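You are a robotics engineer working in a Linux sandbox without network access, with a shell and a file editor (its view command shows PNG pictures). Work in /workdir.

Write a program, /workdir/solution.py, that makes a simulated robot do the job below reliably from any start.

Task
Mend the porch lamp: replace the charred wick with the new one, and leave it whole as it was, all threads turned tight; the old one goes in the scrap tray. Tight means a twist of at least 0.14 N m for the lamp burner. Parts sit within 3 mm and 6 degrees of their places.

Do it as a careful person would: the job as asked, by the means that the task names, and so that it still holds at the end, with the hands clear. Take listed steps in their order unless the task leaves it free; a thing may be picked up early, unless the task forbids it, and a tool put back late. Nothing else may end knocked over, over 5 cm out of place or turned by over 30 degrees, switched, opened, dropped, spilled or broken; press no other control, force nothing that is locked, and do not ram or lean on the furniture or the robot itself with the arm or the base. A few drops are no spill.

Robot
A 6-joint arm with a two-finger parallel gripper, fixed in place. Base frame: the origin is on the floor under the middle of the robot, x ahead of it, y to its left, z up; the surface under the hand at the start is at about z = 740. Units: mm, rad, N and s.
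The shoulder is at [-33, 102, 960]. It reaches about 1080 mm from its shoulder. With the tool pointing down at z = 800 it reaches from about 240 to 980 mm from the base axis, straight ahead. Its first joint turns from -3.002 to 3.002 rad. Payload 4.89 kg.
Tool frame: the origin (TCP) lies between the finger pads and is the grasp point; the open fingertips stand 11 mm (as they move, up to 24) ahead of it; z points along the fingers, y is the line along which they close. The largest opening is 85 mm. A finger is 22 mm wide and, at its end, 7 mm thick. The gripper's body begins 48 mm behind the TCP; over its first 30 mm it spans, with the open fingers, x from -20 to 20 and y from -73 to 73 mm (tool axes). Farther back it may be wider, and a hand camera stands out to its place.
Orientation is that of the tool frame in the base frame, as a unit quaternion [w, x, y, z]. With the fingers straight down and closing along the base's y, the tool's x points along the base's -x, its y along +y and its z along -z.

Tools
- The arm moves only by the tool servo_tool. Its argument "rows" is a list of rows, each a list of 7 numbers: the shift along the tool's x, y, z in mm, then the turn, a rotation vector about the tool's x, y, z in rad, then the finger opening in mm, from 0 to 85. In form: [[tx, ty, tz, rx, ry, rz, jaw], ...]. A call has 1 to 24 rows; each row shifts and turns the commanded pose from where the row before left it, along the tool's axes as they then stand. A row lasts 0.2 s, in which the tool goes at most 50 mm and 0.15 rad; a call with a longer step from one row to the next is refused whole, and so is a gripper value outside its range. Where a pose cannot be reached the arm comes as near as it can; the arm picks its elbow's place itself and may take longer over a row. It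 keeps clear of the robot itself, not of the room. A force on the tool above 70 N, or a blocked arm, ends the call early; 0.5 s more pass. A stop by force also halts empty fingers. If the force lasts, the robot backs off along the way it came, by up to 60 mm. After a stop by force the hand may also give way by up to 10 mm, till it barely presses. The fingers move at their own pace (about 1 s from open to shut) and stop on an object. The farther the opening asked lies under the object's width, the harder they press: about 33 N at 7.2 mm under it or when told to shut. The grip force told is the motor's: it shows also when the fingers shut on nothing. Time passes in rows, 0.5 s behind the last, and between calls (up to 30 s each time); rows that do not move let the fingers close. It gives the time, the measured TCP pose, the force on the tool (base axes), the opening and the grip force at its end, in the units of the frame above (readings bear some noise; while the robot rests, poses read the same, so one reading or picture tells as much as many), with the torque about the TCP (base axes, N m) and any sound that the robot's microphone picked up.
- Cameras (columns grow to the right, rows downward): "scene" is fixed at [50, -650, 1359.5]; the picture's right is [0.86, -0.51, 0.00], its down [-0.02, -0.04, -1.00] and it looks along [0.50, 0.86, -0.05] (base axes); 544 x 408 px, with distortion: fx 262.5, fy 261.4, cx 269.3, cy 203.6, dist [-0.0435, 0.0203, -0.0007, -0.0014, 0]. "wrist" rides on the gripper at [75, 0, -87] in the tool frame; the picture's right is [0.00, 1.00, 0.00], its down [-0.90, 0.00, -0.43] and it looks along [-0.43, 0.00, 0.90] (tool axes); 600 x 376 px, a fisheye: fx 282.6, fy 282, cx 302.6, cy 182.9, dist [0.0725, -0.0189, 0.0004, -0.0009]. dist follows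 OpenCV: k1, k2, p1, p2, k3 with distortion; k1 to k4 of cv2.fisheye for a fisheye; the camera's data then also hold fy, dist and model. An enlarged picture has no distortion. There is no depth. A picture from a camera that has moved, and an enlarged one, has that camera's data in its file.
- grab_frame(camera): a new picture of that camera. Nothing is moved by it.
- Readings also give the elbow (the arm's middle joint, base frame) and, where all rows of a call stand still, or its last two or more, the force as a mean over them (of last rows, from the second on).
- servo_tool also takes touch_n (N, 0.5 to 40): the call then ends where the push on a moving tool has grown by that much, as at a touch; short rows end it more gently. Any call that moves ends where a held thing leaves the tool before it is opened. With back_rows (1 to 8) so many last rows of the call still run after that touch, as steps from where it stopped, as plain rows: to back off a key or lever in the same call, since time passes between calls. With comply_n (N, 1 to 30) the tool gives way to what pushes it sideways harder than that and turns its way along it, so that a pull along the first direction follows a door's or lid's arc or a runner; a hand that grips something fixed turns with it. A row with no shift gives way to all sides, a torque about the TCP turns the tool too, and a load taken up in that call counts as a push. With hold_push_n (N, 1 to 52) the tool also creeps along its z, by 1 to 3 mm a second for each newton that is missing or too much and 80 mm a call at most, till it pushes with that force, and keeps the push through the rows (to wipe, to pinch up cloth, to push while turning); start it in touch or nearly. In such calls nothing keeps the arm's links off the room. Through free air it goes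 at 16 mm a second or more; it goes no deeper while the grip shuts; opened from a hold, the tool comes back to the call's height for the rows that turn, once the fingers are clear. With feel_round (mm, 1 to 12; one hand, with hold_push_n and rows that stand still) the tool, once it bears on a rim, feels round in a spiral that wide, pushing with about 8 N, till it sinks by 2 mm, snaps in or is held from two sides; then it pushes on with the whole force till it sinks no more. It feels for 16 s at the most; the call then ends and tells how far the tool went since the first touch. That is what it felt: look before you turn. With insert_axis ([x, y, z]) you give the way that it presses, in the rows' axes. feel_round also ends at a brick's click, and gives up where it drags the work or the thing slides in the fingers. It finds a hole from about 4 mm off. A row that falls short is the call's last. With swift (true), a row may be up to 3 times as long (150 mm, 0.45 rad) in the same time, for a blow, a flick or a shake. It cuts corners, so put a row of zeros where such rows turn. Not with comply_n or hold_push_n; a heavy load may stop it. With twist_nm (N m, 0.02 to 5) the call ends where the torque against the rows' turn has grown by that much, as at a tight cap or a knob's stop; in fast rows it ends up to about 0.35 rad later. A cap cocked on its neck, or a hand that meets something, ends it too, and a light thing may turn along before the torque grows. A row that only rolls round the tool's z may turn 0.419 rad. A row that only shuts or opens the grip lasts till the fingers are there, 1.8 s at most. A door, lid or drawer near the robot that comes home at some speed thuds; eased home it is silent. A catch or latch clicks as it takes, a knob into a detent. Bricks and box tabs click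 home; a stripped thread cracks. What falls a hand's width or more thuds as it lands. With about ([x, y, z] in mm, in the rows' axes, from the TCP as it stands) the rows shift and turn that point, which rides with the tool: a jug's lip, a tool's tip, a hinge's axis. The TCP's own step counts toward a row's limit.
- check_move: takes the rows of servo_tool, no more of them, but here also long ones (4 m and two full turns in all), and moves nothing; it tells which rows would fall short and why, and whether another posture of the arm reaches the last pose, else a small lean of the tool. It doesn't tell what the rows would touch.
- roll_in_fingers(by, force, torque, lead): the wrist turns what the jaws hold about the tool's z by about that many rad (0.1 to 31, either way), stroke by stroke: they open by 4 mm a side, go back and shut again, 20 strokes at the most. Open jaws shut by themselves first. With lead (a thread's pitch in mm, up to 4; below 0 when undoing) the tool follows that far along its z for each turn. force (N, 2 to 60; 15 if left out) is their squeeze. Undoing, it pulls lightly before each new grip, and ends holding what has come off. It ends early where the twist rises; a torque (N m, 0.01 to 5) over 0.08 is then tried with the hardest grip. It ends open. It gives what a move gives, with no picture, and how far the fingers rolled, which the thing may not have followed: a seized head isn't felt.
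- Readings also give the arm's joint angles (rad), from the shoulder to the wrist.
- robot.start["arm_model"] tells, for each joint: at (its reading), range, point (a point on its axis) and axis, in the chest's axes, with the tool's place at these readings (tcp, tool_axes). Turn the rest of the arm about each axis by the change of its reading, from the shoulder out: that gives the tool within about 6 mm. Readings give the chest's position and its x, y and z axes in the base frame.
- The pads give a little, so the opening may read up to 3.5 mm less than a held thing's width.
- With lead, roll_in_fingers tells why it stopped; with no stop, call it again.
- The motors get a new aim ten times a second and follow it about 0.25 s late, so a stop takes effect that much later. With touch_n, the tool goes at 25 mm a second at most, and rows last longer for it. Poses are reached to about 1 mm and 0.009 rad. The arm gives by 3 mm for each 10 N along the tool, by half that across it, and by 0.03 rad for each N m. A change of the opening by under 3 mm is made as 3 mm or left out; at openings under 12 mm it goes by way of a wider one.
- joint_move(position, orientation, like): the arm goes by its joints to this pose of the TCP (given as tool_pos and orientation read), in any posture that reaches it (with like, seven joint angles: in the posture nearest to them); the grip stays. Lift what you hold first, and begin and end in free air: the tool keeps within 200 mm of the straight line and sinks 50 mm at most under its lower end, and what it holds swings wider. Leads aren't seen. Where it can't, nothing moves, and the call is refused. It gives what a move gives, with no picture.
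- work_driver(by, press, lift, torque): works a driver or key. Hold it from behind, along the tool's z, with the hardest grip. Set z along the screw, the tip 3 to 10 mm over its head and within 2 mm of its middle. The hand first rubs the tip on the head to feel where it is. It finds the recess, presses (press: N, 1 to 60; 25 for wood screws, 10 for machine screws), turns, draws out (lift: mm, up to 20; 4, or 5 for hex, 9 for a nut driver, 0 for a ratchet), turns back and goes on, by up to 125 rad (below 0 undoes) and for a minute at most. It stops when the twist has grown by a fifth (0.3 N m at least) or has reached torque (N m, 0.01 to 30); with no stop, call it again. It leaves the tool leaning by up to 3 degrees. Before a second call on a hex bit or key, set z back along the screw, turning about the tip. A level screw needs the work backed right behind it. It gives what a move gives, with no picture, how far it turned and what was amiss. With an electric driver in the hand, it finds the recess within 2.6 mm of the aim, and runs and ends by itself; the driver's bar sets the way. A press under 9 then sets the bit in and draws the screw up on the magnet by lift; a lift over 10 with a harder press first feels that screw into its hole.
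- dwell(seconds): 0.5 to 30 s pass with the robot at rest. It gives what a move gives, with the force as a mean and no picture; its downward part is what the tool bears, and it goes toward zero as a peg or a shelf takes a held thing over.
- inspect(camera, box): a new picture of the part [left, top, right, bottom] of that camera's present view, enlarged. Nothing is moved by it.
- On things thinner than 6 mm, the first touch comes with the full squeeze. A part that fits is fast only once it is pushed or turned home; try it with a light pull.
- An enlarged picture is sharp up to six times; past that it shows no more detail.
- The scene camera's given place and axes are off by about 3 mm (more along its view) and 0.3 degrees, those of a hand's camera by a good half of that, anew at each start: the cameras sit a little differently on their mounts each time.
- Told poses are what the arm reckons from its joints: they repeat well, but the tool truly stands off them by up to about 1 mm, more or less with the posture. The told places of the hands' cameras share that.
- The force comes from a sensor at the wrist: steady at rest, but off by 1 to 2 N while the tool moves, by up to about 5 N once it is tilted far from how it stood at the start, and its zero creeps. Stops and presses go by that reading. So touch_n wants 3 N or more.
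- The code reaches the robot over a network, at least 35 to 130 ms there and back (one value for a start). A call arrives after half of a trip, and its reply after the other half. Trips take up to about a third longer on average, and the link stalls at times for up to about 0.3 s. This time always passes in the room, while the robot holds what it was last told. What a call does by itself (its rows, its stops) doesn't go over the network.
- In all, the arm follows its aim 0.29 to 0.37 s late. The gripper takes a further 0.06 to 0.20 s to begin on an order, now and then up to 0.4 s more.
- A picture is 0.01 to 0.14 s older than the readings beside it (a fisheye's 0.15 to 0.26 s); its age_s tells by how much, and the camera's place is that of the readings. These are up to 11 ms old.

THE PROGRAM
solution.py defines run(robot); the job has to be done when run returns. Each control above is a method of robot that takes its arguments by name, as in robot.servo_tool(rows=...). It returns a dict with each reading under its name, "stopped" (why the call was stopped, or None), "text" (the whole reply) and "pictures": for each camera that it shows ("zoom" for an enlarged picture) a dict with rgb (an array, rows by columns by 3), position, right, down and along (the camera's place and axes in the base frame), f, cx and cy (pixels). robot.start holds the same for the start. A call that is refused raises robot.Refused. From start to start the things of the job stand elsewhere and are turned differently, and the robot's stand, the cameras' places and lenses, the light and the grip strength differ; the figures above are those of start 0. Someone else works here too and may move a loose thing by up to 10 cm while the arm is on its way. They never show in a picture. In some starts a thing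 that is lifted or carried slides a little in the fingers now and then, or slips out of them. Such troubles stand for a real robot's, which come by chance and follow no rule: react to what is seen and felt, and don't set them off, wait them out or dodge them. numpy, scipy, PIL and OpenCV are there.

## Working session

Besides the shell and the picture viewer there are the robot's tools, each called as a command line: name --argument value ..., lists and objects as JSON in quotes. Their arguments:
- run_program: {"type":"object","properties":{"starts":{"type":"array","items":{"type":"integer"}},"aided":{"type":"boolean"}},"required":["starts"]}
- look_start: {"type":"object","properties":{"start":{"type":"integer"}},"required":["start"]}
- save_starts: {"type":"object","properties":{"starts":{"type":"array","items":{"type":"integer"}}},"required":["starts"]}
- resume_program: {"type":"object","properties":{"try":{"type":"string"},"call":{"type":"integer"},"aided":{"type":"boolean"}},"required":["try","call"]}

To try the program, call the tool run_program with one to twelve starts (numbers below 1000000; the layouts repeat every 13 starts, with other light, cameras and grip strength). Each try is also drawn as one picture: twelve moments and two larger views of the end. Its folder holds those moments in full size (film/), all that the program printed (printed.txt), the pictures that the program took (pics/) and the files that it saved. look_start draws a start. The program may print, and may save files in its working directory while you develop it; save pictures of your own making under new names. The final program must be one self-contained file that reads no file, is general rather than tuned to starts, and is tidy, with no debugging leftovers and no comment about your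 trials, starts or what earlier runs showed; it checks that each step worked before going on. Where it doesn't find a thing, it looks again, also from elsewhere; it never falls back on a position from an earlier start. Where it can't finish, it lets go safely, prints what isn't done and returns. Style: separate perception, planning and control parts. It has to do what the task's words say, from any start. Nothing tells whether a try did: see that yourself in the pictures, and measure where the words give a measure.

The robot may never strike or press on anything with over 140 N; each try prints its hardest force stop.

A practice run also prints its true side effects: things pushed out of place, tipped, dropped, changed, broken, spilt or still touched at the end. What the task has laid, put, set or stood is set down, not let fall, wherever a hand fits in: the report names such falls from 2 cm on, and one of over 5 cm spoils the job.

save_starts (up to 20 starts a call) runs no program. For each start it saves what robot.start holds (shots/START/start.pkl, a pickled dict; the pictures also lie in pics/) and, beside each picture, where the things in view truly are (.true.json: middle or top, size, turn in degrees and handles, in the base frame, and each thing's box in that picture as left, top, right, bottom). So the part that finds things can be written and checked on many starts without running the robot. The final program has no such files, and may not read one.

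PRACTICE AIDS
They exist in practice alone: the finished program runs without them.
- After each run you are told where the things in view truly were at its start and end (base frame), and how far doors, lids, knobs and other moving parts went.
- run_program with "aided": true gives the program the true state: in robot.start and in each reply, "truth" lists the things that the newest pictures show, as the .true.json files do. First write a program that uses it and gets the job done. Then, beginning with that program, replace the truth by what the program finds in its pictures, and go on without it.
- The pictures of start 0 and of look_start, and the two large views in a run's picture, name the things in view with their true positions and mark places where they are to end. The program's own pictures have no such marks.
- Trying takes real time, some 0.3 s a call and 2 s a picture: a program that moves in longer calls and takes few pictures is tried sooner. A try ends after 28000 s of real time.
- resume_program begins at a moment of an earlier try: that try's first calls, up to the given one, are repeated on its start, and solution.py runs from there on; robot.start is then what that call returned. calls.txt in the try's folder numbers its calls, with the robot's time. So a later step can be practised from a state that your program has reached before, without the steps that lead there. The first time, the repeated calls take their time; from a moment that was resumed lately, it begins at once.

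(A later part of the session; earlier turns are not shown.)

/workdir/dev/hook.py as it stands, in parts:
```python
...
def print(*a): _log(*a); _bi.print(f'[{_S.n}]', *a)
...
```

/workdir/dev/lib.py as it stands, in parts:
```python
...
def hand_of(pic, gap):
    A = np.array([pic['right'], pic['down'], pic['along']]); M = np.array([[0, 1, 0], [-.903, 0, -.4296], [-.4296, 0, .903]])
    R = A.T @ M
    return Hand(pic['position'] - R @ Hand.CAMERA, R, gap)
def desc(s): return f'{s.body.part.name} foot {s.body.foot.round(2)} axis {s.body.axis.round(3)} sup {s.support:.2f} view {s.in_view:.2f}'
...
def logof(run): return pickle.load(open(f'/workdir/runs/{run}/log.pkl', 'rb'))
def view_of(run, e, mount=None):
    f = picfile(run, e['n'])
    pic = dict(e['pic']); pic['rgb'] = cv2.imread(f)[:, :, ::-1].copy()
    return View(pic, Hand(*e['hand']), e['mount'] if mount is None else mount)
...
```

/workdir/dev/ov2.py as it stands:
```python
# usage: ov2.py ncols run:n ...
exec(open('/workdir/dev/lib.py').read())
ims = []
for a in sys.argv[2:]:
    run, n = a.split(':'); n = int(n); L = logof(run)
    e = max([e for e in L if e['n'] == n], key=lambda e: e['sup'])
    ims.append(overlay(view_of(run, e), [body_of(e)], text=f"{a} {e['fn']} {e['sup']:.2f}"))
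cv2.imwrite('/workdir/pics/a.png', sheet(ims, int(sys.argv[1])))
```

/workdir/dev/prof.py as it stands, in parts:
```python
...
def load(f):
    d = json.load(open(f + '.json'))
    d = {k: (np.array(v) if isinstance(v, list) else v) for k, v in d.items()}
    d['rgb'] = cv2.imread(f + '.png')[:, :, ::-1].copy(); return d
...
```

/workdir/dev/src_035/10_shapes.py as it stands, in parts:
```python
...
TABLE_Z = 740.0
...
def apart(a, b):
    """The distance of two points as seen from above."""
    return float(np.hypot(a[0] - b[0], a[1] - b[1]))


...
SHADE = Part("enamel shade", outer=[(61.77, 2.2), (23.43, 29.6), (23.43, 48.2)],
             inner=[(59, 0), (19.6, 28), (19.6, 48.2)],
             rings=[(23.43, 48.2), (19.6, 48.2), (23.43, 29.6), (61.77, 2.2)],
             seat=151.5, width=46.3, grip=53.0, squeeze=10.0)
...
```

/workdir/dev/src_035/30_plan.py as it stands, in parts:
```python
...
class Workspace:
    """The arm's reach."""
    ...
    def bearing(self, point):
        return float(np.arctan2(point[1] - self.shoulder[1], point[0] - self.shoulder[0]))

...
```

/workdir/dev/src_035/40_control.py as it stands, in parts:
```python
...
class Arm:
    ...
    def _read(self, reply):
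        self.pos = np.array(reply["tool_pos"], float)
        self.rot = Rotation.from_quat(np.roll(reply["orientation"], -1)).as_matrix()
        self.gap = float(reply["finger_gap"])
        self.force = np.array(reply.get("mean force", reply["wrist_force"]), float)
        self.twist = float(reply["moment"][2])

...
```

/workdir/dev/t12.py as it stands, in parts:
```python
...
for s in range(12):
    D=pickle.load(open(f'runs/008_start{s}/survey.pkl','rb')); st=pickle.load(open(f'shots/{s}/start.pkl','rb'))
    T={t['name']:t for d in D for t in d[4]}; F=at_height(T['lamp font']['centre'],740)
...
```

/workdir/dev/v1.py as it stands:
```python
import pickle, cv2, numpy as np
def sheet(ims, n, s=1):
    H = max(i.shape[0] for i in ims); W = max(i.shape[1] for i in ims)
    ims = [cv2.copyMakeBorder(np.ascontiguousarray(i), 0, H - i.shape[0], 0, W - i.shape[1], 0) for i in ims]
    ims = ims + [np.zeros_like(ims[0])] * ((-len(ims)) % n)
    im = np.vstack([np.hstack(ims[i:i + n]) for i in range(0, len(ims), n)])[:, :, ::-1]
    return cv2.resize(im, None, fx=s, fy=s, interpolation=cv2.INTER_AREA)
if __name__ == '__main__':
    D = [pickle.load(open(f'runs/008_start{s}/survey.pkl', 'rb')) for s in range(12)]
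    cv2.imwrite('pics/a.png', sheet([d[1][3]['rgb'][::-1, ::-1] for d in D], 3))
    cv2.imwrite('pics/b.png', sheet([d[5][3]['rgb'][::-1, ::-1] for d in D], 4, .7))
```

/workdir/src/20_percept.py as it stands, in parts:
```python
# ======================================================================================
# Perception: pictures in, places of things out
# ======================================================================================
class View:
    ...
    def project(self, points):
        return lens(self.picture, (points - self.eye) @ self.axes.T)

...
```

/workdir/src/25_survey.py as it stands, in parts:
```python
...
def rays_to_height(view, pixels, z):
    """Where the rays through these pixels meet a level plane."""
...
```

```bash
cd /workdir && head -70 runs/036_start285/log.txt | cut -c1-220; echo; head -16 runs/035_start285/log.txt | cut -c1-220; python3 dev/ov2.py 3 035_start285:5 036_start285:5
```

```text
     1 t1 n4 d[-11.9  -0.2 -71.6] r0.05 j85  -> [554.3, -24.6, 1195.2] F[-0.2, 0.8, -0.7] Mz-0.06 g85.0/0.0 
     2 t3 n3 d[0. 0. 0.] r0.00 j85  -> [554.2, -24.7, 1195.1] F[0.1, 0.55, -0.56] Mz-0.06 g85.0/0.0 
     3 grab_frame 
     4 t5 n7 d[  6.1 195.4  -1.9] r-0.38 j85  -> [524.6, 170.0, 1195.1] F[0.0, -0.3, 0.1] Mz-0.01 g85.0/0.0 
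     5 t6 n3 d[0. 0. 0.] r0.00 j85  -> [524.6, 169.6, 1195.1] F[-0.17, -0.16, 0.06] Mz-0.01 g85.0/0.1 
     6 grab_frame 
     7 t8 n8 d[ -56.6 -209.9    7.7] r0.39 j85  -> [619.2, -28.0, 1194.6] F[0.3, -0.4, -0.3] Mz0.0 g85.0/0.1 
     8 t10 n3 d[0. 0. 0.] r0.00 j85  -> [619.0, -27.6, 1194.8] F[0.65, -0.17, -0.12] Mz-0.02 g85.0/0.0 
     9 grab_frame 
    10 t12 n8 d[  68.6 -206.2   -7. ] r0.39 j85  -> [505.7, -214.8, 1194.8] F[0.2, 0.8, -0.2] Mz-0.04 g85.0/0.0 
    11 t13 n3 d[0. 0. 0.] r0.00 j85  -> [505.9, -214.6, 1194.7] F[0.49, 0.78, -0.48] Mz-0.04 g85.0/0.1 
    12 grab_frame 
Setback: the lamp was not found.
    13 t14 n2 d[-0.1  0.2 -0. ] r-0.00 j85  -> [505.9, -214.6, 1194.8] F[0.5, 0.5, -0.4] Mz-0.04 g85.0/0.0 
    14 t16 n3 d[0. 0. 0.] r0.00 j85  -> [505.9, -214.6, 1194.8] F[0.51, 0.73, -0.48] Mz-0.04 g85.0/0.1 
    15 grab_frame 
    16 t18 n7 d[  6.1 195.3  -1.9] r-0.38 j85  -> [554.6, -23.6, 1194.8] F[0.4, -0.3, 0.0] Mz0.01 g85.0/0.1 
    17 t19 n3 d[0. 0. 0.] r0.00 j85  -> [554.6, -23.8, 1194.7] F[0.34, -0.39, 0.11] Mz0.0 g85.0/0.0 
    18 grab_frame 
    19 t22 n8 d[ -56.5 -210.1    7.6] r0.39 j85  -> [564.1, -243.1, 1194.9] F[0.2, 0.5, -0.1] Mz-0.02 g85.0/0.0 
    20 t23 n3 d[0. 0. 0.] r0.00 j85  -> [564.2, -243.1, 1194.8] F[0.17, 0.5, -0.29] Mz-0.02 g85.0/0.0 
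    21 grab_frame 
    22 t25 n8 d[  68.5 -206.2   -6.8] r0.39 j85  -> [387.0, -371.5, 1195.1] F[0.3, 0.8, 0.1] Mz-0.03 g85.0/0.1 
    23 t26 n3 d[0. 0. 0.] r0.00 j85  -> [387.2, -371.4, 1195.0] F[0.48, 0.47, 0.23] Mz-0.05 g85.0/0.1 
    24 grab_frame 
Setback: the lamp was not found.
    25 t28 n2 d[-0.   0.1  0. ] r0.00 j85  -> [387.2, -371.4, 1195.1] F[0.5, 0.7, 0.1] Mz-0.04 g85.0/0.0 
    26 t29 n3 d[0. 0. 0.] r0.00 j85  -> [387.2, -371.4, 1195.1] F[0.47, 0.45, 0.26] Mz-0.04 g85.0/0.0 
    27 grab_frame 
    28 t31 n7 d[  6.1 195.3  -1.9] r-0.38 j85  -> [507.0, -214.9, 1195.3] F[-0.1, 0.0, -0.3] Mz-0.01 g85.0/0.0 
    29 t32 n3 d[0. 0. 0.] r0.00 j85  -> [506.8, -215.1, 1195.3] F[-0.15, -0.05, -0.17] Mz-0.01 g85.0/0.1 
    30 grab_frame 
    31 t35 n8 d[ -56.3 -210.1    7.8] r0.39 j85  -> [429.4, -420.1, 1194.6] F[0.3, 0.0, -0.4] Mz-0.01 g85.0/0.0 
    32 t36 n3 d[0. 0. 0.] r0.00 j85  -> [429.5, -419.9, 1194.6] F[0.24, -0.01, -0.19] Mz-0.01 g85.0/0.0 
    33 grab_frame 
    34 t38 n8 d[  68.4 -206.2   -7.1] r0.39 j85  -> [216.6, -468.7, 1195.0] F[0.4, 0.2, -0.4] Mz-0.01 g85.0/0.0 
    35 t40 n3 d[0. 0. 0.] r0.00 j85  -> [216.6, -468.8, 1194.9] F[0.53, 0.29, -0.22] Mz-0.01 g85.0/0.0 
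    36 grab_frame 
Setback: the lamp was not found.
    37 t41 n2 d[-0.3  0.   0.1] r-0.00 j85  -> [216.6, -468.8, 1194.9] F[0.8, 0.2, 0.1] Mz-0.03 g85.0/0.0 
    38 t42 n3 d[0. 0. 0.] r0.00 j85  -> [216.6, -468.8, 1194.9] F[0.53, 0.31, -0.24] Mz-0.01 g85.0/0.0 
    39 grab_frame 
    40 t44 n7 d[  6.  195.3  -2. ] r-0.38 j85  -> [387.2, -371.9, 1195.1] F[-0.3, -0.2, -0.4] Mz0.01 g85.0/0.0 
    41 t45 n3 d[0. 0. 0.] r0.00 j85  -> [387.1, -371.8, 1195.0] F[-0.25, -0.11, -0.21] Mz0.0 g85.0/0.0 
    42 grab_frame 
    43 t48 n8 d[ -56.6 -209.8    7.7] r0.39 j85  -> [237.8, -531.3, 1194.9] F[0.1, 0.0, -0.3] Mz-0.01 g85.0/0.0 
    44 t49 n3 d[0. 0. 0.] r0.00 j85  -> [237.7, -531.4, 1195.1] F[0.05, -0.1, -0.41] Mz-0.03 g85.0/0.0 
    45 grab_frame 
    46 t51 n8 d[  68.8 -206.4   -6.8] r0.40 j85  -> [48.3, -498.2, 1195.3] F[0.9, -0.4, 0.2] Mz-0.03 g85.0/0.1  out of reach, approached as far as the arm can: row 7 (row 7: the arm would meet the robot's body; short by 
    47 t52 n2 d[  3.8 -26.8  -0.8] r0.05 j85  -> [48.5, -498.3, 1195.2] F[1.0, -0.5, 0.0] Mz-0.04 g85.0/0.0  out of reach, approached as far as the arm can: row 1 (row 1: the arm would meet the robot's body; short by 27.
Setback: a place is out of reach.
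    48 t53 n2 d[ 3.3 -0.  -0.7] r-0.00 j85  -> [48.5, -498.3, 1195.2] F[0.8, -0.1, 0.1] Mz-0.02 g85.0/0.0  out of reach, approached as far as the arm can: row 1 (row 1: the arm would meet the robot's body; short by 3.0 m
    49 t54 n2 d[ 3.3 -0.  -0.7] r-0.00 j85  -> [48.5, -498.3, 1195.2] F[0.8, 0.1, 0.1] Mz-0.03 g85.0/0.0  out of reach, approached as far as the arm can: row 1 (row 1: the arm would meet the robot's body; short by 3.0 mm
    50 t55 n3 d[0. 0. 0.] r0.00 j85  -> [48.5, -498.3, 1195.2] F[0.94, -0.09, -0.03] Mz-0.03 g85.0/0.1 
    51 grab_frame 
    52 t57 n7 d[  9.8 195.8  -2.3] r-0.39 j85  -> [243.0, -460.6, 1194.6] F[0.3, 0.3, -0.4] Mz-0.03 g85.0/0.1 
    53 t58 n3 d[0. 0. 0.] r0.00 j85  -> [242.8, -460.6, 1194.6] F[0.19, 0.15, -0.28] Mz-0.02 g85.0/0.1 
    54 grab_frame 
    55 t61 n8 d[ -56.6 -210.2    7.7] r0.39 j85  -> [46.4, -559.5, 1194.4] F[0.4, -0.3, 0.0] Mz0.01 g85.0/0.0 
    56 t62 n3 d[0. 0. 0.] r0.00 j85  -> [46.7, -559.4, 1194.4] F[0.37, -0.24, -0.03] Mz0.01 g85.0/0.0 
    57 grab_frame 
    58 t63 n8 d[  68.4 -206.2   -6.9] r0.39 j85  -> [-22.7, -519.8, 1194.5] F[0.0, 0.2, -0.3] Mz-0.02 g85.0/0.1  out of reach, approached as far as the arm can: row 3 (row 3: the arm would meet the robot's body; short by
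    59 t64 n5 d[  33.4 -133.9   -6.5] r0.24 j85  -> [-22.7, -519.8, 1194.6] F[0.2, 0.0, -0.6] Mz-0.02 g85.0/0.0  out of reach, approached as far as the arm can: row 1 (row 1: the arm would meet the robot's body; short by
Setback: a place is out of reach.
    60 t65 n3 d[30.7 -0.4 -5.4] r-0.02 j85  -> [-23.0, -518.5, 1194.4] F[0.2, -0.6, 0.0] Mz-0.01 g85.0/0.1  out of reach, approached as far as the arm can: row 1 (row 1: the arm would meet the robot's body; short by 15.0
    61 t66 n3 d[29.5  0.2 -5.4] r-0.02 j85  -> [-23.0, -518.6, 1194.4] F[0.0, 0.0, -0.3] Mz0.0 g85.0/0.1  out of reach, approached as far as the arm can: row 1 (row 1: the arm would meet the robot's body; short by 15.0 m
Setback: a place is out of reach.
    62 t67 n3 d[ 9.7 -0.1 53.7] r-0.01 j85  -> [-22.2, -514.2, 1139.9] F[0.3, -0.4, 0.3] Mz-0.02 g85.0/0.1 
Not done: find the lamp, the new wick and the scrap tray; take off the enamel shade; take off the glass chimney; take off the flame spreader; take off the burner; put the charred wick in the scrap tray; fit the new wick;

     1 t1 n4 d[-11.9  -0.2 -71.6] r0.05 j85  -> [554.3, -24.6, 1195.2] F[-0.2, 0.8, -0.7] Mz-0.06 g85.0/0.0 
     2 t3 n3 d[0. 0. 0.] r0.00 j85  -> [554.2, -24.7, 1195.1] F[0.1, 0.55, -0.56] Mz-0.06 g85.0/0.0 
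     3 grab_frame 
     4 t5 n7 d[  6.1 195.4  -1.9] r-0.38 j85  -> [524.8, 169.9, 1195.0] F[-0.4, -0.2, -0.3] Mz-0.01 g85.0/0.0 
     5 t6 n3 d[0. 0. 0.] r0.00 j85  -> [524.8, 169.6, 1195.0] F[-0.15, -0.23, 0.06] Mz-0.02 g85.0/0.1 
     6 grab_frame 
     7 t8 n3 d[0. 0. 0.] r0.00 j85  -> [524.8, 169.6, 1195.0] F[-0.16, -0.22, 0.05] Mz-0.01 g85.0/0.0 
     8 inspect [425, 132, 534, 240]
  * find_upright enamel shade mid [593.26 609.08 914.59] foot_z 890.5 ax [0.001, -0.001, 1.0] sup 0.77 view 0.92 (1.4s)  TRUE [595.0, 608.0, 916.0] yaw -70.0 tilt 0
# calibrate
     9 t13 n15 d[-264.2  325.1  212.5] r-0.49 j85  -> [593.1, 608.6, 1022.9] F[0.0, 0.4, 0.5] Mz0.0 g85.0/0.1 
    10 t14 n3 d[0. 0. 0.] r0.00 j85  -> [593.1, 608.6, 1022.8] F[-0.09, 0.26, 0.34] Mz0.0 g85.0/0.0 
    11 inspect [177, 35, 429, 288]
  * find_upright enamel shade mid [592.72 608.29 913.72] foot_z 889.6 ax [0.002, -0.0, 1.0] sup 0.93 view 0.77 (0.3s)  TRUE [595.0, 608.0, 916.0] yaw -70.0 tilt 0
    12 t18 n16 d[ 0.5  0.5 -0. ] r-1.90 j85  -> [592.5, 608.0, 1022.8] F[0.7, 0.1, 0.0] Mz0.0 g85.0/0.0 
    13 t19 n3 d[0. 0. 0.] r0.00 j85  -> [592.5, 608.0, 1022.6] F[0.55, 0.11, 0.14] Mz0.0 g85.0/0.0 Traceback (most recent call last):
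  File "/workdir/dev/ov2.py", line 6, in <module>
    e = max([e for e in L if e['n'] == n], key=lambda e: e['sup'])
ValueError: max() iterable argument is empty
```

View /workdir/runs/036_start285/film.png

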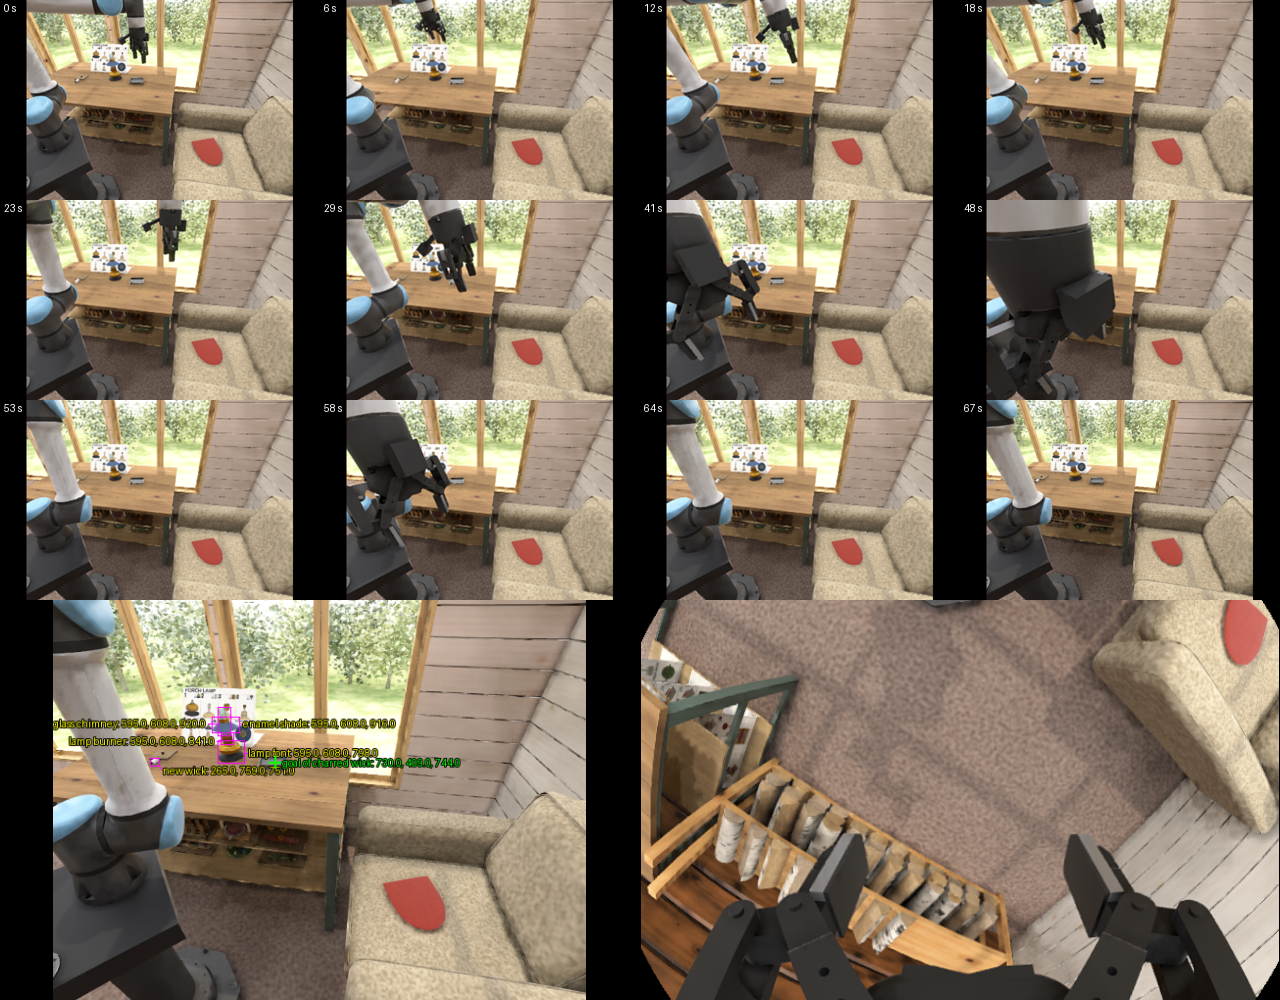

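```bash
cd /workdir && cat > dev/t25.py <<'EOF'
exec(open('/workdir/dev/lib.py').read())
ims=[]
for run in ('035_start285','036_start285'):
    for e in logof(run):
        if e['fn']=='look' and e['n'] in (3,6):
            v=view_of(run,e)
            red, green, blue = cv2.GaussianBlur(v.rgb, (0, 0), 1.5).transpose(2, 0, 1)
            m=(blue > 1.25 * red + 8) & (blue > green)
            lab,c=ndimage.label(m)
            for i in range(1,c+1):
                px=np.argwhere(lab==i)[:,::-1].astype(float)
                if len(px)>20:
                    P=rays_to_height(v,px,TABLE_Z+SHADE.seat+8); ce,r=cv2.minEnclosingCircle(P[:,:2].astype(np.float32))
                    print(run,e['n'],len(px),np.round(ce),round(r),v.rgb[lab==i].mean(0).round())
            u=v.project(np.array([[595,608,900.]]))[0].astype(int); print('shade px',u)
            im=v.rgb.astype(np.uint8).copy(); ims.append(im.copy()); im[m]=(255,0,0); ims.append(im)
W=np.vstack([np.hstack(ims[:4]),np.hstack(ims[4:])]); cv2.imwrite('/workdir/pics/a.png',W[:,:,::-1])
EOF
python3 dev/t25.py; ls shots | wc -l; ls shots | tr '\n' ' '
```

```text
035_start285 3 53 [637. 526.] 23 [65. 74. 93.]
035_start285 3 26 [683. 571.] 20 [ 75.  86. 106.]
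shade px [620 102]
035_start285 6 348 [638. 589.] 51 [100. 112. 136.]
shade px [501 176]
036_start285 3 53 [637. 526.] 23 [65. 74. 93.]
036_start285 3 26 [683. 571.] 20 [ 75.  86. 106.]
shade px [620 102]
036_start285 6 261 [628. 574.] 33 [107. 119. 146.]
036_start285 6 60 [670. 604.] 26 [ 73.  82. 102.]
shade px [501 176]
13
0 1 10 11 12 2 3 4 5 6 7 8 9 
```

View /workdir/pics/a.png

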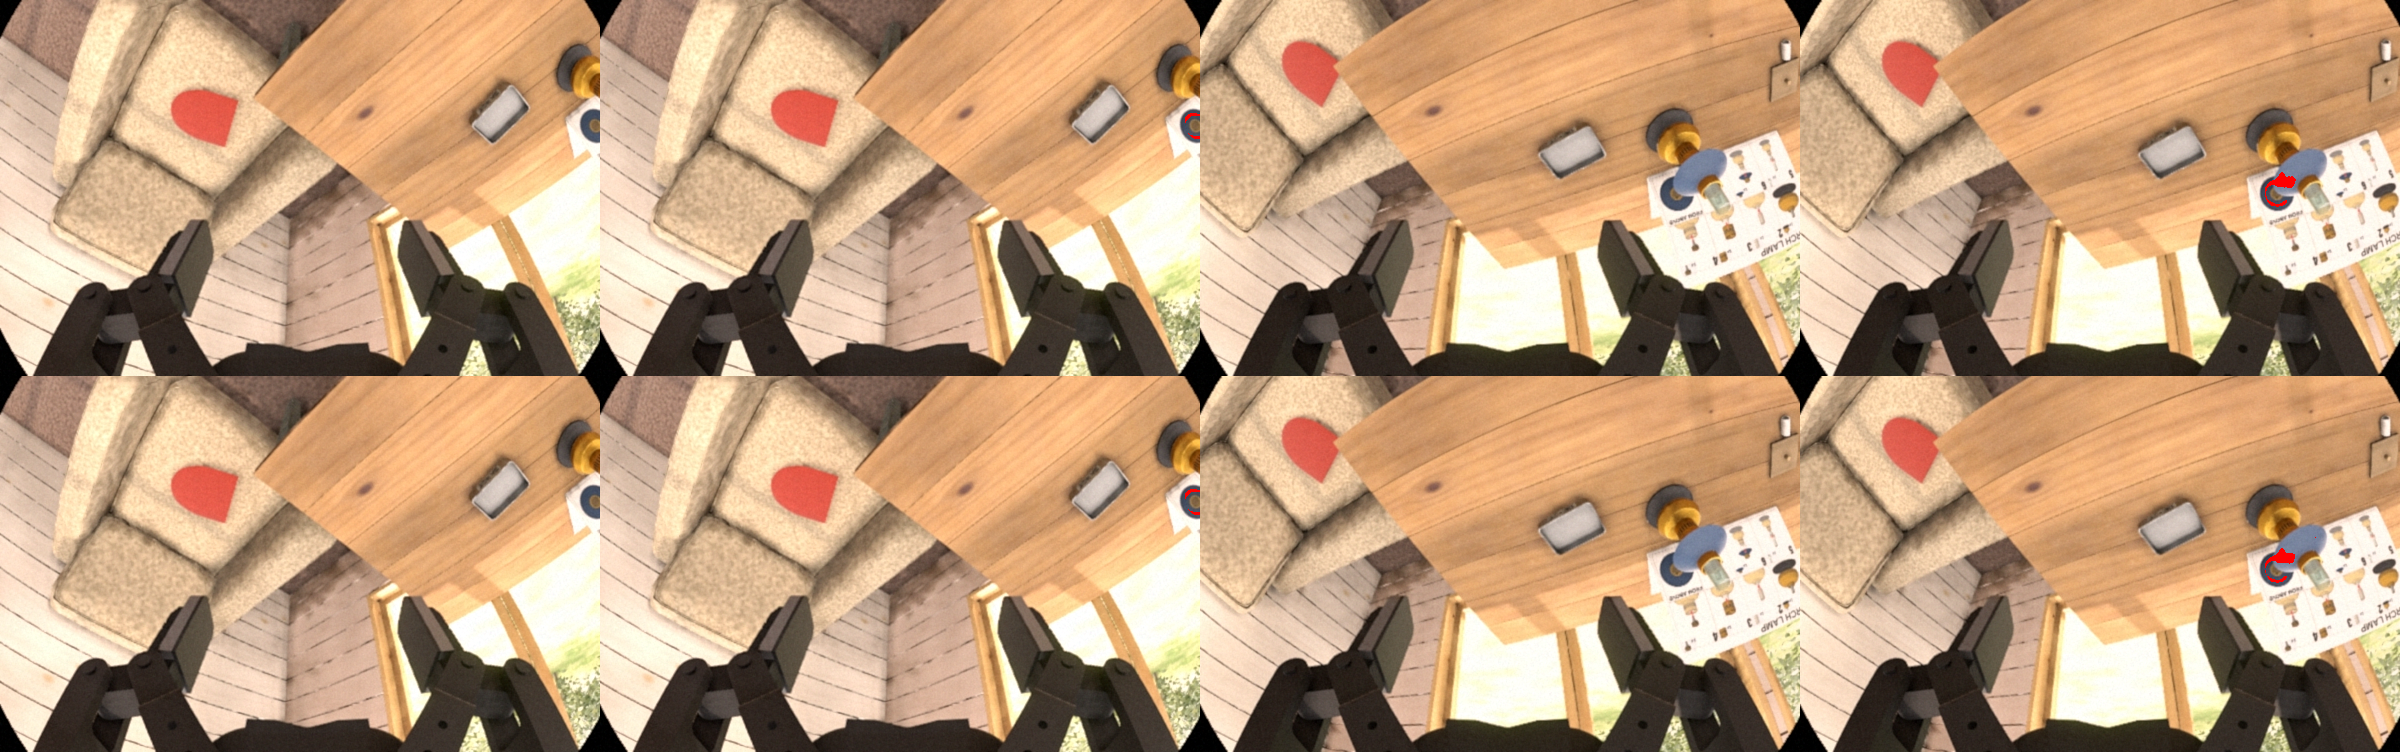

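save_starts --starts '[300,301,302,303,304,305,306,307,308,309,310,311,312,313,314,315,316,317,318,319]'

```text
shots/300: start.pkl, pics/000_scene.true.json, pics/000_wrist.true.json
shots/301: start.pkl, pics/000_scene.true.json, pics/000_wrist.true.json
shots/302: start.pkl, pics/000_scene.true.json, pics/000_wrist.true.json
shots/303: start.pkl, pics/000_scene.true.json, pics/000_wrist.true.json
shots/304: start.pkl, pics/000_scene.true.json, pics/000_wrist.true.json
shots/305: start.pkl, pics/000_scene.true.json, pics/000_wrist.true.json
shots/306: start.pkl, pics/000_scene.true.json, pics/000_wrist.true.json
shots/307: start.pkl, pics/000_scene.true.json, pics/000_wrist.true.json
shots/308: start.pkl, pics/000_scene.true.json, pics/000_wrist.true.json
shots/309: start.pkl, pics/000_scene.true.json, pics/000_wrist.true.json
shots/310: start.pkl, pics/000_scene.true.json, pics/000_wrist.true.json
shots/311: start.pkl, pics/000_scene.true.json, pics/000_wrist.true.json
shots/312: start.pkl, pics/000_scene.true.json, pics/000_wrist.true.json
shots/313: start.pkl, pics/000_scene.true.json, pics/000_wrist.true.json
shots/314: start.pkl, pics/000_scene.true.json, pics/000_wrist.true.json
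shots/315: start.pkl, pics/000_scene.true.json, pics/000_wrist.true.json
shots/316: start.pkl, pics/000_scene.true.json, pics/000_wrist.true.json
shots/317: start.pkl, pics/000_scene.true.json, pics/000_wrist.true.json
shots/318: start.pkl, pics/000_scene.true.json, pics/000_wrist.true.json
shots/319: start.pkl, pics/000_scene.true.json, pics/000_wrist.true.json
```

save_starts --starts '[320,321,322,323,324,325,326,327,328,329,330,331,332,333,334,335,336,337,338,339]'

```text
shots/320: start.pkl, pics/000_scene.true.json, pics/000_wrist.true.json
shots/321: start.pkl, pics/000_scene.true.json, pics/000_wrist.true.json
shots/322: start.pkl, pics/000_scene.true.json, pics/000_wrist.true.json
shots/323: start.pkl, pics/000_scene.true.json, pics/000_wrist.true.json
shots/324: start.pkl, pics/000_scene.true.json, pics/000_wrist.true.json
shots/325: start.pkl, pics/000_scene.true.json, pics/000_wrist.true.json
shots/326: start.pkl, pics/000_scene.true.json, pics/000_wrist.true.json
shots/327: start.pkl, pics/000_scene.true.json, pics/000_wrist.true.json
shots/328: start.pkl, pics/000_scene.true.json, pics/000_wrist.true.json
shots/329: start.pkl, pics/000_scene.true.json, pics/000_wrist.true.json
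shots/330: start.pkl, pics/000_scene.true.json, pics/000_wrist.true.json
shots/331: start.pkl, pics/000_scene.true.json, pics/000_wrist.true.json
shots/332: start.pkl, pics/000_scene.true.json, pics/000_wrist.true.json
shots/333: start.pkl, pics/000_scene.true.json, pics/000_wrist.true.json
shots/334: start.pkl, pics/000_scene.true.json, pics/000_wrist.true.json
shots/335: start.pkl, pics/000_scene.true.json, pics/000_wrist.true.json
shots/336: start.pkl, pics/000_scene.true.json, pics/000_wrist.true.json
shots/337: start.pkl, pics/000_scene.true.json, pics/000_wrist.true.json
shots/338: start.pkl, pics/000_scene.true.json, pics/000_wrist.true.json
shots/339: start.pkl, pics/000_scene.true.json, pics/000_wrist.true.json
```

save_starts --starts '[340,341,342,343,344,345,346,347,348,349,350,351,352,353,354,355,356,357,358,359]'

```text
shots/340: start.pkl, pics/000_scene.true.json, pics/000_wrist.true.json
shots/341: start.pkl, pics/000_scene.true.json, pics/000_wrist.true.json
shots/342: start.pkl, pics/000_scene.true.json, pics/000_wrist.true.json
shots/343: start.pkl, pics/000_scene.true.json, pics/000_wrist.true.json
shots/344: start.pkl, pics/000_scene.true.json, pics/000_wrist.true.json
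shots/345: start.pkl, pics/000_scene.true.json, pics/000_wrist.true.json
shots/346: start.pkl, pics/000_scene.true.json, pics/000_wrist.true.json
shots/347: start.pkl, pics/000_scene.true.json, pics/000_wrist.true.json
shots/348: start.pkl, pics/000_scene.true.json, pics/000_wrist.true.json
shots/349: start.pkl, pics/000_scene.true.json, pics/000_wrist.true.json
shots/350: start.pkl, pics/000_scene.true.json, pics/000_wrist.true.json
shots/351: start.pkl, pics/000_scene.true.json, pics/000_wrist.true.json
shots/352: start.pkl, pics/000_scene.true.json, pics/000_wrist.true.json
shots/353: start.pkl, pics/000_scene.true.json, pics/000_wrist.true.json
shots/354: start.pkl, pics/000_scene.true.json, pics/000_wrist.true.json
shots/355: start.pkl, pics/000_scene.true.json, pics/000_wrist.true.json
shots/356: start.pkl, pics/000_scene.true.json, pics/000_wrist.true.json
shots/357: start.pkl, pics/000_scene.true.json, pics/000_wrist.true.json
shots/358: start.pkl, pics/000_scene.true.json, pics/000_wrist.true.json
shots/359: start.pkl, pics/000_scene.true.json, pics/000_wrist.true.json
```

save_starts --starts '[360,361,362,363,364,365,366,367,368,369,370,371,372,373,374,375,376,377,378,285]'

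```text
shots/360: start.pkl, pics/000_scene.true.json, pics/000_wrist.true.json
shots/361: start.pkl, pics/000_scene.true.json, pics/000_wrist.true.json
shots/362: start.pkl, pics/000_scene.true.json, pics/000_wrist.true.json
shots/363: start.pkl, pics/000_scene.true.json, pics/000_wrist.true.json
shots/364: start.pkl, pics/000_scene.true.json, pics/000_wrist.true.json
shots/365: start.pkl, pics/000_scene.true.json, pics/000_wrist.true.json
shots/366: start.pkl, pics/000_scene.true.json, pics/000_wrist.true.json
shots/367: start.pkl, pics/000_scene.true.json, pics/000_wrist.true.json
shots/368: start.pkl, pics/000_scene.true.json, pics/000_wrist.true.json
shots/369: start.pkl, pics/000_scene.true.json, pics/000_wrist.true.json
shots/370: start.pkl, pics/000_scene.true.json, pics/000_wrist.true.json
shots/371: start.pkl, pics/000_scene.true.json, pics/000_wrist.true.json
shots/372: start.pkl, pics/000_scene.true.json, pics/000_wrist.true.json
shots/373: start.pkl, pics/000_scene.true.json, pics/000_wrist.true.json
shots/374: start.pkl, pics/000_scene.true.json, pics/000_wrist.true.json
shots/375: start.pkl, pics/000_scene.true.json, pics/000_wrist.true.json
shots/376: start.pkl, pics/000_scene.true.json, pics/000_wrist.true.json
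shots/377: start.pkl, pics/000_scene.true.json, pics/000_wrist.true.json
shots/378: start.pkl, pics/000_scene.true.json, pics/000_wrist.true.json
shots/285: start.pkl, pics/000_scene.true.json, pics/000_wrist.true.json
```

```bash
cd /workdir && cat > dev/t26.py <<'EOF'
exec(open('/workdir/dev/lib.py').read())
import os
rows=[]; ims=[]
for d in sorted(glob.glob('/workdir/shots/*'), key=lambda d:(int(os.path.basename(d))%13,int(os.path.basename(d)))):
    n=int(os.path.basename(d)); st=pickle.load(open(d+'/start.pkl','rb'))
    T=[]
    for c in ('scene','wrist'):
        t=json.load(open(d+f'/pics/000_{c}.true.json')); T+=t if isinstance(t,list) else t.get('things',[])
    sh=[x for x in T if x['name']=='enamel shade']
    ws=Workspace(st); p=np.array(st['tool_pos'])
    sc=st['pictures']['scene']
    if sh:
        c=np.array(sh[0]['centre']); print(n%13,n,'hand',p.round(),'b %.2f'%ws.bearing(p),'lamp',c,'b %.2f r %.0f'%(ws.bearing(c),apart(c,ws.shoulder)),'d %.2f'%(ws.bearing(c)-ws.bearing(p)), 'scene', np.round(sc['position']), np.round(sc['along'],2))
    else: print(n%13,n,'no truth',p.round())
    if n>12: ims.append(cv2.putText(cv2.resize(st['pictures']['wrist']['rgb'],(300,188),interpolation=cv2.INTER_AREA),str(n),(4,16),0,.5,(255,0,255),2))
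cv2.imwrite('/workdir/pics/a.png',np.vstack([np.hstack(ims[i:i+8]) for i in range(0,80,8)])[:,:,::-1])
EOF
python3 dev/t26.py
```

```text
0 0 hand [ 343.  443. 1167.] b 1.00 lamp [437. 567. 916.] b 0.98 r 681 d -0.02 scene [  50. -650. 1360.] [ 0.5   0.86 -0.05]
0 312 hand [ 575.   73. 1085.] b 0.14 lamp [437. 568. 916.] b 0.98 r 682 d 0.84 scene [  50. -500. 1360.] [ 0.32  0.87 -0.37]
0 325 hand [ 384.  356. 1164.] b 0.83 lamp [437. 567. 916.] b 0.98 r 681 d 0.15 scene [  50. -650. 1359.] [ 0.76  0.63 -0.14]
0 338 hand [ 415.  377. 1170.] b 0.82 lamp [437. 567. 916.] b 0.98 r 681 d 0.17 scene [  50. -650. 1359.] [ 0.47  0.78 -0.42]
0 351 hand [  47.  558. 1152.] b 1.59 lamp [437. 567. 916.] b 0.98 r 681 d -0.61 scene [  50. -650. 1360.] [0.42 0.9  0.08]
0 364 hand [ 322.  396. 1156.] b 0.99 lamp [437. 567. 916.] b 0.98 r 681 d -0.00 scene [  50. -500. 1360.] [ 0.67  0.71 -0.22]
0 377 hand [ 605.  129. 1074.] b 0.23 lamp [437. 568. 916.] b 0.98 r 682 d 0.75 scene [ 220. -650. 1359.] [ 0.43  0.85 -0.31]
1 1 hand [ 510.  278. 1086.] b 0.55 lamp [578. 670. 916.] b 0.91 r 847 d 0.36 scene [  50. -500. 1360.] [ 0.71  0.69 -0.13]
1 300 hand [ 175.  494. 1136.] b 1.34 lamp [578. 670. 916.] b 0.91 r 847 d -0.43 scene [  50. -650. 1359.] [ 0.36  0.88 -0.31]
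1 313 hand [ 397.  485. 1099.] b 0.96 lamp [578. 670. 916.] b 0.91 r 847 d -0.05 scene [ 220. -500. 1360.] [-0.04  0.97 -0.22]
1 326 hand [ 212.  504. 1085.] b 1.28 lamp [578. 670. 916.] b 0.91 r 847 d -0.36 scene [  50. -500. 1359.] [ 0.18  0.98 -0.06]
1 339 hand [ 231.  534. 1163.] b 1.26 lamp [578. 670. 916.] b 0.91 r 847 d -0.35 scene [  50. -650. 1359.] [ 0.72  0.7  -0.04]
1 352 hand [  65.  550. 1123.] b 1.56 lamp [578. 670. 916.] b 0.91 r 847 d -0.65 scene [  50. -500. 1360.] [ 0.09  0.92 -0.39]
1 365 hand [ 248.  503. 1136.] b 1.21 lamp [578. 670. 916.] b 0.91 r 847 d -0.30 scene [  50. -500. 1360.] [ 0.17  0.93 -0.33]
1 378 hand [  34.  473. 1173.] b 1.63 lamp [578. 670. 916.] b 0.91 r 847 d -0.71 scene [ 220. -500. 1359.] [ 0.4   0.88 -0.27]
2 2 hand [  85.  588. 1113.] b 1.53 lamp [627. 632. 916.] b 0.84 r 849 d -0.69 scene [ 220. -650. 1360.] [ 0.46  0.72 -0.53]
2 301 hand [ 548.  102. 1128.] b 0.21 lamp [627. 632. 916.] b 0.84 r 849 d 0.63 scene [ 220. -650. 1360.] [ 0.27  0.88 -0.38]
2 314 hand [ 426.  181. 1118.] b 0.46 lamp [627. 632. 916.] b 0.84 r 849 d 0.38 scene [  50. -500. 1360.] [-0.01  0.99 -0.15]
2 327 hand [ 587.   34. 1134.] b 0.06 lamp [627. 632. 916.] b 0.84 r 849 d 0.77 scene [  50. -650. 1360.] [ 0.6   0.78 -0.17]
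2 340 hand [ 534.  117. 1174.] b 0.24 lamp [627. 632. 916.] b 0.84 r 849 d 0.60 scene [  50. -650. 1360.] [0.69 0.72 0.05]
2 353 hand [ 538.  172. 1161.] b 0.35 lamp [627. 632. 916.] b 0.84 r 849 d 0.49 scene [  50. -500. 1359.] [ 0.42  0.74 -0.53]
2 366 hand [ 364.  240. 1168.] b 0.67 lamp [627. 632. 916.] b 0.84 r 849 d 0.17 scene [ 220. -650. 1360.] [ 0.21  0.93 -0.29]
3 3 hand [ 537.   95. 1075.] b 0.20 lamp [664. 507. 916.] b 0.70 r 789 d 0.50 scene [  50. -650. 1359.] [ 0.59  0.59 -0.55]
3 302 hand [ 516.  280. 1076.] b 0.55 lamp [664. 507. 916.] b 0.70 r 789 d 0.15 scene [  50. -500. 1360.] [ 0.14  0.95 -0.27]
3 315 hand [ 610.  -37. 1148.] b -0.07 lamp [664. 507. 916.] b 0.70 r 789 d 0.77 scene [  50. -650. 1360.] [ 0.75  0.59 -0.28]
3 328 hand [  92.  457. 1130.] b 1.50 lamp [664. 507. 916.] b 0.70 r 789 d -0.80 scene [  50. -500. 1360.] [ 0.53  0.61 -0.59]
3 341 hand [ 153.  445. 1123.] b 1.37 lamp [664. 507. 916.] b 0.70 r 788 d -0.67 scene [  50. -500. 1359.] [ 0.59  0.76 -0.27]
3 354 hand [ 479.  335. 1088.] b 0.67 lamp [664. 507. 916.] b 0.70 r 788 d 0.02 scene [  50. -500. 1359.] [ 0.34  0.93 -0.1 ]
3 367 hand [ 313.  461. 1094.] b 1.07 lamp [664. 507. 916.] b 0.70 r 789 d -0.37 scene [  50. -650. 1360.] [ 0.43  0.82 -0.39]
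4 4 hand [ 558.   57. 1154.] b 0.11 lamp [648. 569. 916.] b 0.77 r 818 d 0.65 scene [  50. -500. 1360.] [ 0.57  0.75 -0.34]
4 303 hand [ 277.  508. 1118.] b 1.17 lamp [648. 569. 916.] b 0.77 r 818 d -0.40 scene [  50. -650. 1360.] [ 0.35  0.93 -0.14]
4 316 hand [  93.  453. 1131.] b 1.50 lamp [648. 569. 916.] b 0.77 r 818 d -0.73 scene [  50. -500. 1360.] [ 0.51  0.86 -0.06]
4 329 hand [ 193.  431. 1093.] b 1.27 lamp [648. 569. 916.] b 0.77 r 818 d -0.50 scene [  50. -500. 1360.] [ 0.46  0.7  -0.54]
4 342 hand [ 379.  522. 1102.] b 1.02 lamp [648. 569. 916.] b 0.77 r 818 d -0.25 scene [  50. -650. 1360.] [ 0.12  0.99 -0.05]
4 355 hand [ 482.  300. 1086.] b 0.62 lamp [648. 569. 916.] b 0.77 r 818 d 0.15 scene [ 400. -650. 1359.] [ 0.59  0.69 -0.42]
4 368 hand [ 450.  247. 1141.] b 0.56 lamp [648. 569. 916.] b 0.77 r 818 d 0.21 scene [  50. -650. 1360.] [ 0.64  0.62 -0.45]
5 5 hand [ 554.   83. 1071.] b 0.17 lamp [543. 533. 916.] b 0.83 r 719 d 0.67 scene [ 220. -650. 1359.] [ 0.4   0.77 -0.5 ]
5 304 hand [ 415.  395. 1143.] b 0.84 lamp [543. 533. 916.] b 0.83 r 719 d -0.00 scene [ 220. -500. 1360.] [ 0.08  0.98 -0.15]
5 317 hand [ 287.  324. 1154.] b 0.96 lamp [543. 533. 916.] b 0.83 r 719 d -0.12 scene [  50. -500. 1360.] [ 0.25  0.85 -0.45]
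5 330 hand [ 563.  153. 1133.] b 0.30 lamp [543. 533. 916.] b 0.83 r 719 d 0.54 scene [  50. -500. 1520.] [ 0.24  0.84 -0.48]
5 343 hand [ 330.  361. 1115.] b 0.93 lamp [543. 533. 916.] b 0.83 r 719 d -0.09 scene [  50. -650. 1360.] [ 0.64  0.46 -0.62]
5 356 hand [ 590.  -46. 1090.] b -0.09 lamp [543. 533. 916.] b 0.83 r 719 d 0.92 scene [ 400. -650. 1359.] [ 0.04  0.97 -0.23]
5 369 hand [ 556.   70. 1107.] b 0.14 lamp [543. 533. 916.] b 0.83 r 719 d 0.70 scene [ 220. -500. 1360.] [ 0.63  0.53 -0.56]
6 6 hand [ 286.  493. 1177.] b 1.14 lamp [564. 606. 916.] b 0.88 r 788 d -0.26 scene [  50. -500. 1360.] [ 0.82  0.55 -0.15]
6 305 hand [  29.  577. 1143.] b 1.62 lamp [564. 606. 916.] b 0.88 r 788 d -0.75 scene [ 220. -650. 1360.] [ 0.18  0.88 -0.43]
6 318 hand [ 351.  532. 1092.] b 1.07 lamp [564. 606. 916.] b 0.88 r 788 d -0.19 scene [  50. -500. 1359.] [-0.09  0.99 -0.07]
6 331 hand [ 516.  224. 1083.] b 0.46 lamp [564. 606. 916.] b 0.88 r 788 d 0.42 scene [  50. -650. 1359.] [ 0.13  0.83 -0.54]
6 344 hand [ 580.  126. 1105.] b 0.24 lamp [564. 606. 916.] b 0.88 r 788 d 0.64 scene [  50. -500. 1360.] [ 0.32  0.73 -0.6 ]
6 357 hand [ 602.   35. 1127.] b 0.06 lamp [564. 606. 916.] b 0.88 r 788 d 0.81 scene [  50. -650. 1520.] [ 0.38  0.63 -0.67]
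6 370 hand [ 350.  294. 1136.] b 0.79 lamp [564. 606. 916.] b 0.88 r 788 d 0.08 scene [ 220. -650. 1360.] [ 0.24  0.8  -0.55]
7 7 hand [  60.  488. 1176.] b 1.57 lamp [530. 578. 916.] b 0.89 r 745 d -0.68 scene [ 220. -500. 1360.] [ 0.27  0.95 -0.17]
7 306 hand [ 199.  429. 1104.] b 1.26 lamp [530. 578. 916.] b 0.89 r 745 d -0.37 scene [  50. -500. 1359.] [ 0.29  0.96 -0.06]
7 319 hand [ 305.  503. 1142.] b 1.12 lamp [530. 578. 916.] b 0.89 r 745 d -0.23 scene [  50. -500. 1359.] [ 0.69  0.5  -0.52]
7 332 hand [ 413.  221. 1087.] b 0.56 lamp [530. 578. 916.] b 0.89 r 745 d 0.33 scene [ 400. -650. 1360.] [-0.11  0.87 -0.49]
7 345 hand [ 115.  487. 1147.] b 1.46 lamp [530. 578. 916.] b 0.89 r 745 d -0.57 scene [ 220. -650. 1359.] [0.63 0.77 0.1 ]
7 358 hand [ 378.  458. 1155.] b 0.96 lamp [530. 578. 916.] b 0.89 r 745 d -0.08 scene [ 220. -500. 1360.] [-0.24  0.95 -0.23]
7 371 hand [ 413.  325. 1128.] b 0.74 lamp [530. 578. 916.] b 0.89 r 745 d 0.14 scene [  50. -500. 1360.] [ 0.68  0.65 -0.34]
8 8 hand [ 321.  299. 1169.] b 0.85 lamp [650. 555. 916.] b 0.76 r 810 d -0.10 scene [  50. -650. 1359.] [ 0.65  0.66 -0.39]
8 307 hand [ 579.  180. 1078.] b 0.33 lamp [650. 555. 916.] b 0.75 r 810 d 0.42 scene [  50. -650. 1360.] [ 0.22  0.96 -0.17]
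8 320 hand [ 328.  322. 1166.] b 0.88 lamp [650. 555. 916.] b 0.75 r 810 d -0.12 scene [ 220. -650. 1359.] [ 0.52  0.69 -0.5 ]
8 333 hand [ 101.  551. 1115.] b 1.50 lamp [650. 555. 916.] b 0.76 r 810 d -0.74 scene [  50. -500. 1359.] [ 0.49  0.87 -0.09]
8 346 hand [ 302.  435. 1177.] b 1.06 lamp [650. 555. 916.] b 0.75 r 810 d -0.31 scene [ 220. -500. 1360.] [ 0.16  0.98 -0.08]
8 359 hand [ 467.  419. 1077.] b 0.80 lamp [650. 555. 916.] b 0.75 r 810 d -0.04 scene [ 220. -650. 1359.] [ 0.73  0.67 -0.15]
8 372 hand [ 555.   77. 1079.] b 0.16 lamp [650. 555. 916.] b 0.75 r 810 d 0.60 scene [  50. -650. 1359.] [ 0.42  0.58 -0.7 ]
9 9 hand [ 114.  483. 1074.] b 1.46 lamp [586. 656. 916.] b 0.89 r 841 d -0.56 scene [  50. -650. 1360.] [0.19 0.97 0.14]
9 308 hand [ 333.  441. 1076.] b 1.02 lamp [585. 657. 916.] b 0.90 r 841 d -0.12 scene [  50. -650. 1359.] [ 0.56  0.73 -0.39]
9 321 hand [ 464.  309. 1162.] b 0.65 lamp [586. 656. 916.] b 0.89 r 841 d 0.24 scene [  50. -500. 1359.] [ 0.57  0.74 -0.35]
9 334 hand [ 560.   37. 1127.] b 0.07 lamp [586. 656. 916.] b 0.90 r 841 d 0.82 scene [  50. -500. 1360.] [ 0.59  0.8  -0.  ]
9 347 hand [  24.  496. 1134.] b 1.64 lamp [586. 656. 916.] b 0.89 r 841 d -0.75 scene [  50. -650. 1359.] [-0.03  0.95 -0.33]
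9 360 hand [ 208.  536. 1080.] b 1.30 lamp [586. 656. 916.] b 0.90 r 841 d -0.41 scene [ 220. -650. 1359.] [ 0.31  0.78 -0.55]
9 373 hand [ 274.  432. 1171.] b 1.11 lamp [586. 656. 916.] b 0.89 r 841 d -0.21 scene [  50. -500. 1360.] [ 0.02  0.95 -0.32]
10 10 hand [ 534.  156. 1102.] b 0.32 lamp [615. 607. 916.] b 0.83 r 823 d 0.51 scene [  50. -500. 1359.] [ 0.77  0.63 -0.11]
10 309 hand [  57.  503. 1174.] b 1.58 lamp [615. 607. 916.] b 0.83 r 823 d -0.75 scene [  50. -500. 1359.] [ 0.52  0.76 -0.39]
10 322 hand [ 214.  464. 1132.] b 1.25 lamp [615. 607. 916.] b 0.83 r 823 d -0.42 scene [ 400. -650. 1360.] [0.18 0.98 0.07]
10 335 hand [ 189.  460. 1123.] b 1.30 lamp [615. 607. 916.] b 0.83 r 822 d -0.47 scene [  50. -500. 1359.] [ 0.2   0.75 -0.63]
10 348 hand [ 410.  259. 1099.] b 0.64 lamp [615. 607. 916.] b 0.83 r 822 d 0.19 scene [ 220. -650. 1360.] [ 0.58  0.58 -0.58]
10 361 hand [  69.  495. 1118.] b 1.55 lamp [615. 607. 916.] b 0.83 r 822 d -0.72 scene [  50. -500. 1359.] [ 0.42  0.8  -0.42]
10 374 hand [ 553.   88. 1075.] b 0.18 lamp [615. 607. 916.] b 0.83 r 823 d 0.65 scene [ 220. -650. 1359.] [ 0.11  0.98 -0.16]
11 11 hand [ 352.  317. 1127.] b 0.83 lamp [460. 626. 916.] b 1.00 r 743 d 0.17 scene [  50. -650. 1360.] [ 0.68  0.61 -0.42]
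11 310 hand [ 428.  180. 1148.] b 0.46 lamp [460. 626. 916.] b 1.00 r 743 d 0.55 scene [  50. -500. 1360.] [ 0.25  0.76 -0.6 ]
11 323 hand [  54.  492. 1154.] b 1.58 lamp [460. 626. 916.] b 1.00 r 743 d -0.58 scene [ 400. -650. 1359.] [-0.06  0.94 -0.34]
11 336 hand [ 477.  215. 1081.] b 0.48 lamp [460. 626. 916.] b 1.00 r 743 d 0.53 scene [ 220. -650. 1359.] [ 0.56  0.6  -0.57]
11 349 hand [  30.  630. 1077.] b 1.62 lamp [460. 626. 916.] b 1.00 r 743 d -0.62 scene [  50. -650. 1360.] [ 0.14  0.9  -0.42]
11 362 hand [ 136.  580. 1072.] b 1.44 lamp [460. 626. 916.] b 1.00 r 743 d -0.44 scene [ 220. -500. 1359.] [ 0.37  0.75 -0.55]
11 375 hand [ 327.  455. 1173.] b 1.04 lamp [460. 626. 916.] b 1.00 r 743 d -0.04 scene [  50. -500. 1359.] [ 0.4   0.8  -0.46]
12 12 hand [  87.  458. 1084.] b 1.51 lamp [595. 608. 916.] b 0.85 r 810 d -0.66 scene [  50. -650. 1360.] [ 0.52  0.79 -0.32]
12 285 hand [ 550.  -24. 1122.] b -0.05 lamp [595. 608. 916.] b 0.85 r 810 d 0.90 scene [ 220. -650. 1360.] [ 0.47  0.66 -0.59]
12 311 hand [ 111.  524. 1094.] b 1.47 lamp [595. 608. 916.] b 0.85 r 810 d -0.62 scene [ 220. -500. 1359.] [-0.05  0.97 -0.24]
12 324 hand [ 110.  459. 1078.] b 1.46 lamp [595. 608. 916.] b 0.85 r 810 d -0.61 scene [  50. -500. 1359.] [ 0.69  0.7  -0.16]
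12 337 hand [ 416.  375. 1120.] b 0.81 lamp [595. 608. 916.] b 0.85 r 810 d 0.04 scene [ 220. -650. 1359.] [-0.05  0.94 -0.34]
12 350 hand [ 457.  218. 1145.] b 0.50 lamp [595. 608. 916.] b 0.85 r 810 d 0.35 scene [ 220. -650. 1360.] [ 0.59  0.77 -0.24]
12 363 hand [ 462.  192. 1107.] b 0.45 lamp [595. 608. 916.] b 0.85 r 810 d 0.40 scene [  50. -500. 1359.] [ 0.01  0.94 -0.34]
12 376 hand [  66.  526. 1125.] b 1.56 lamp [595. 608. 916.] b 0.85 r 810 d -0.71 scene [ 400. -650. 1520.] [ 0.04  0.78 -0.62]
```

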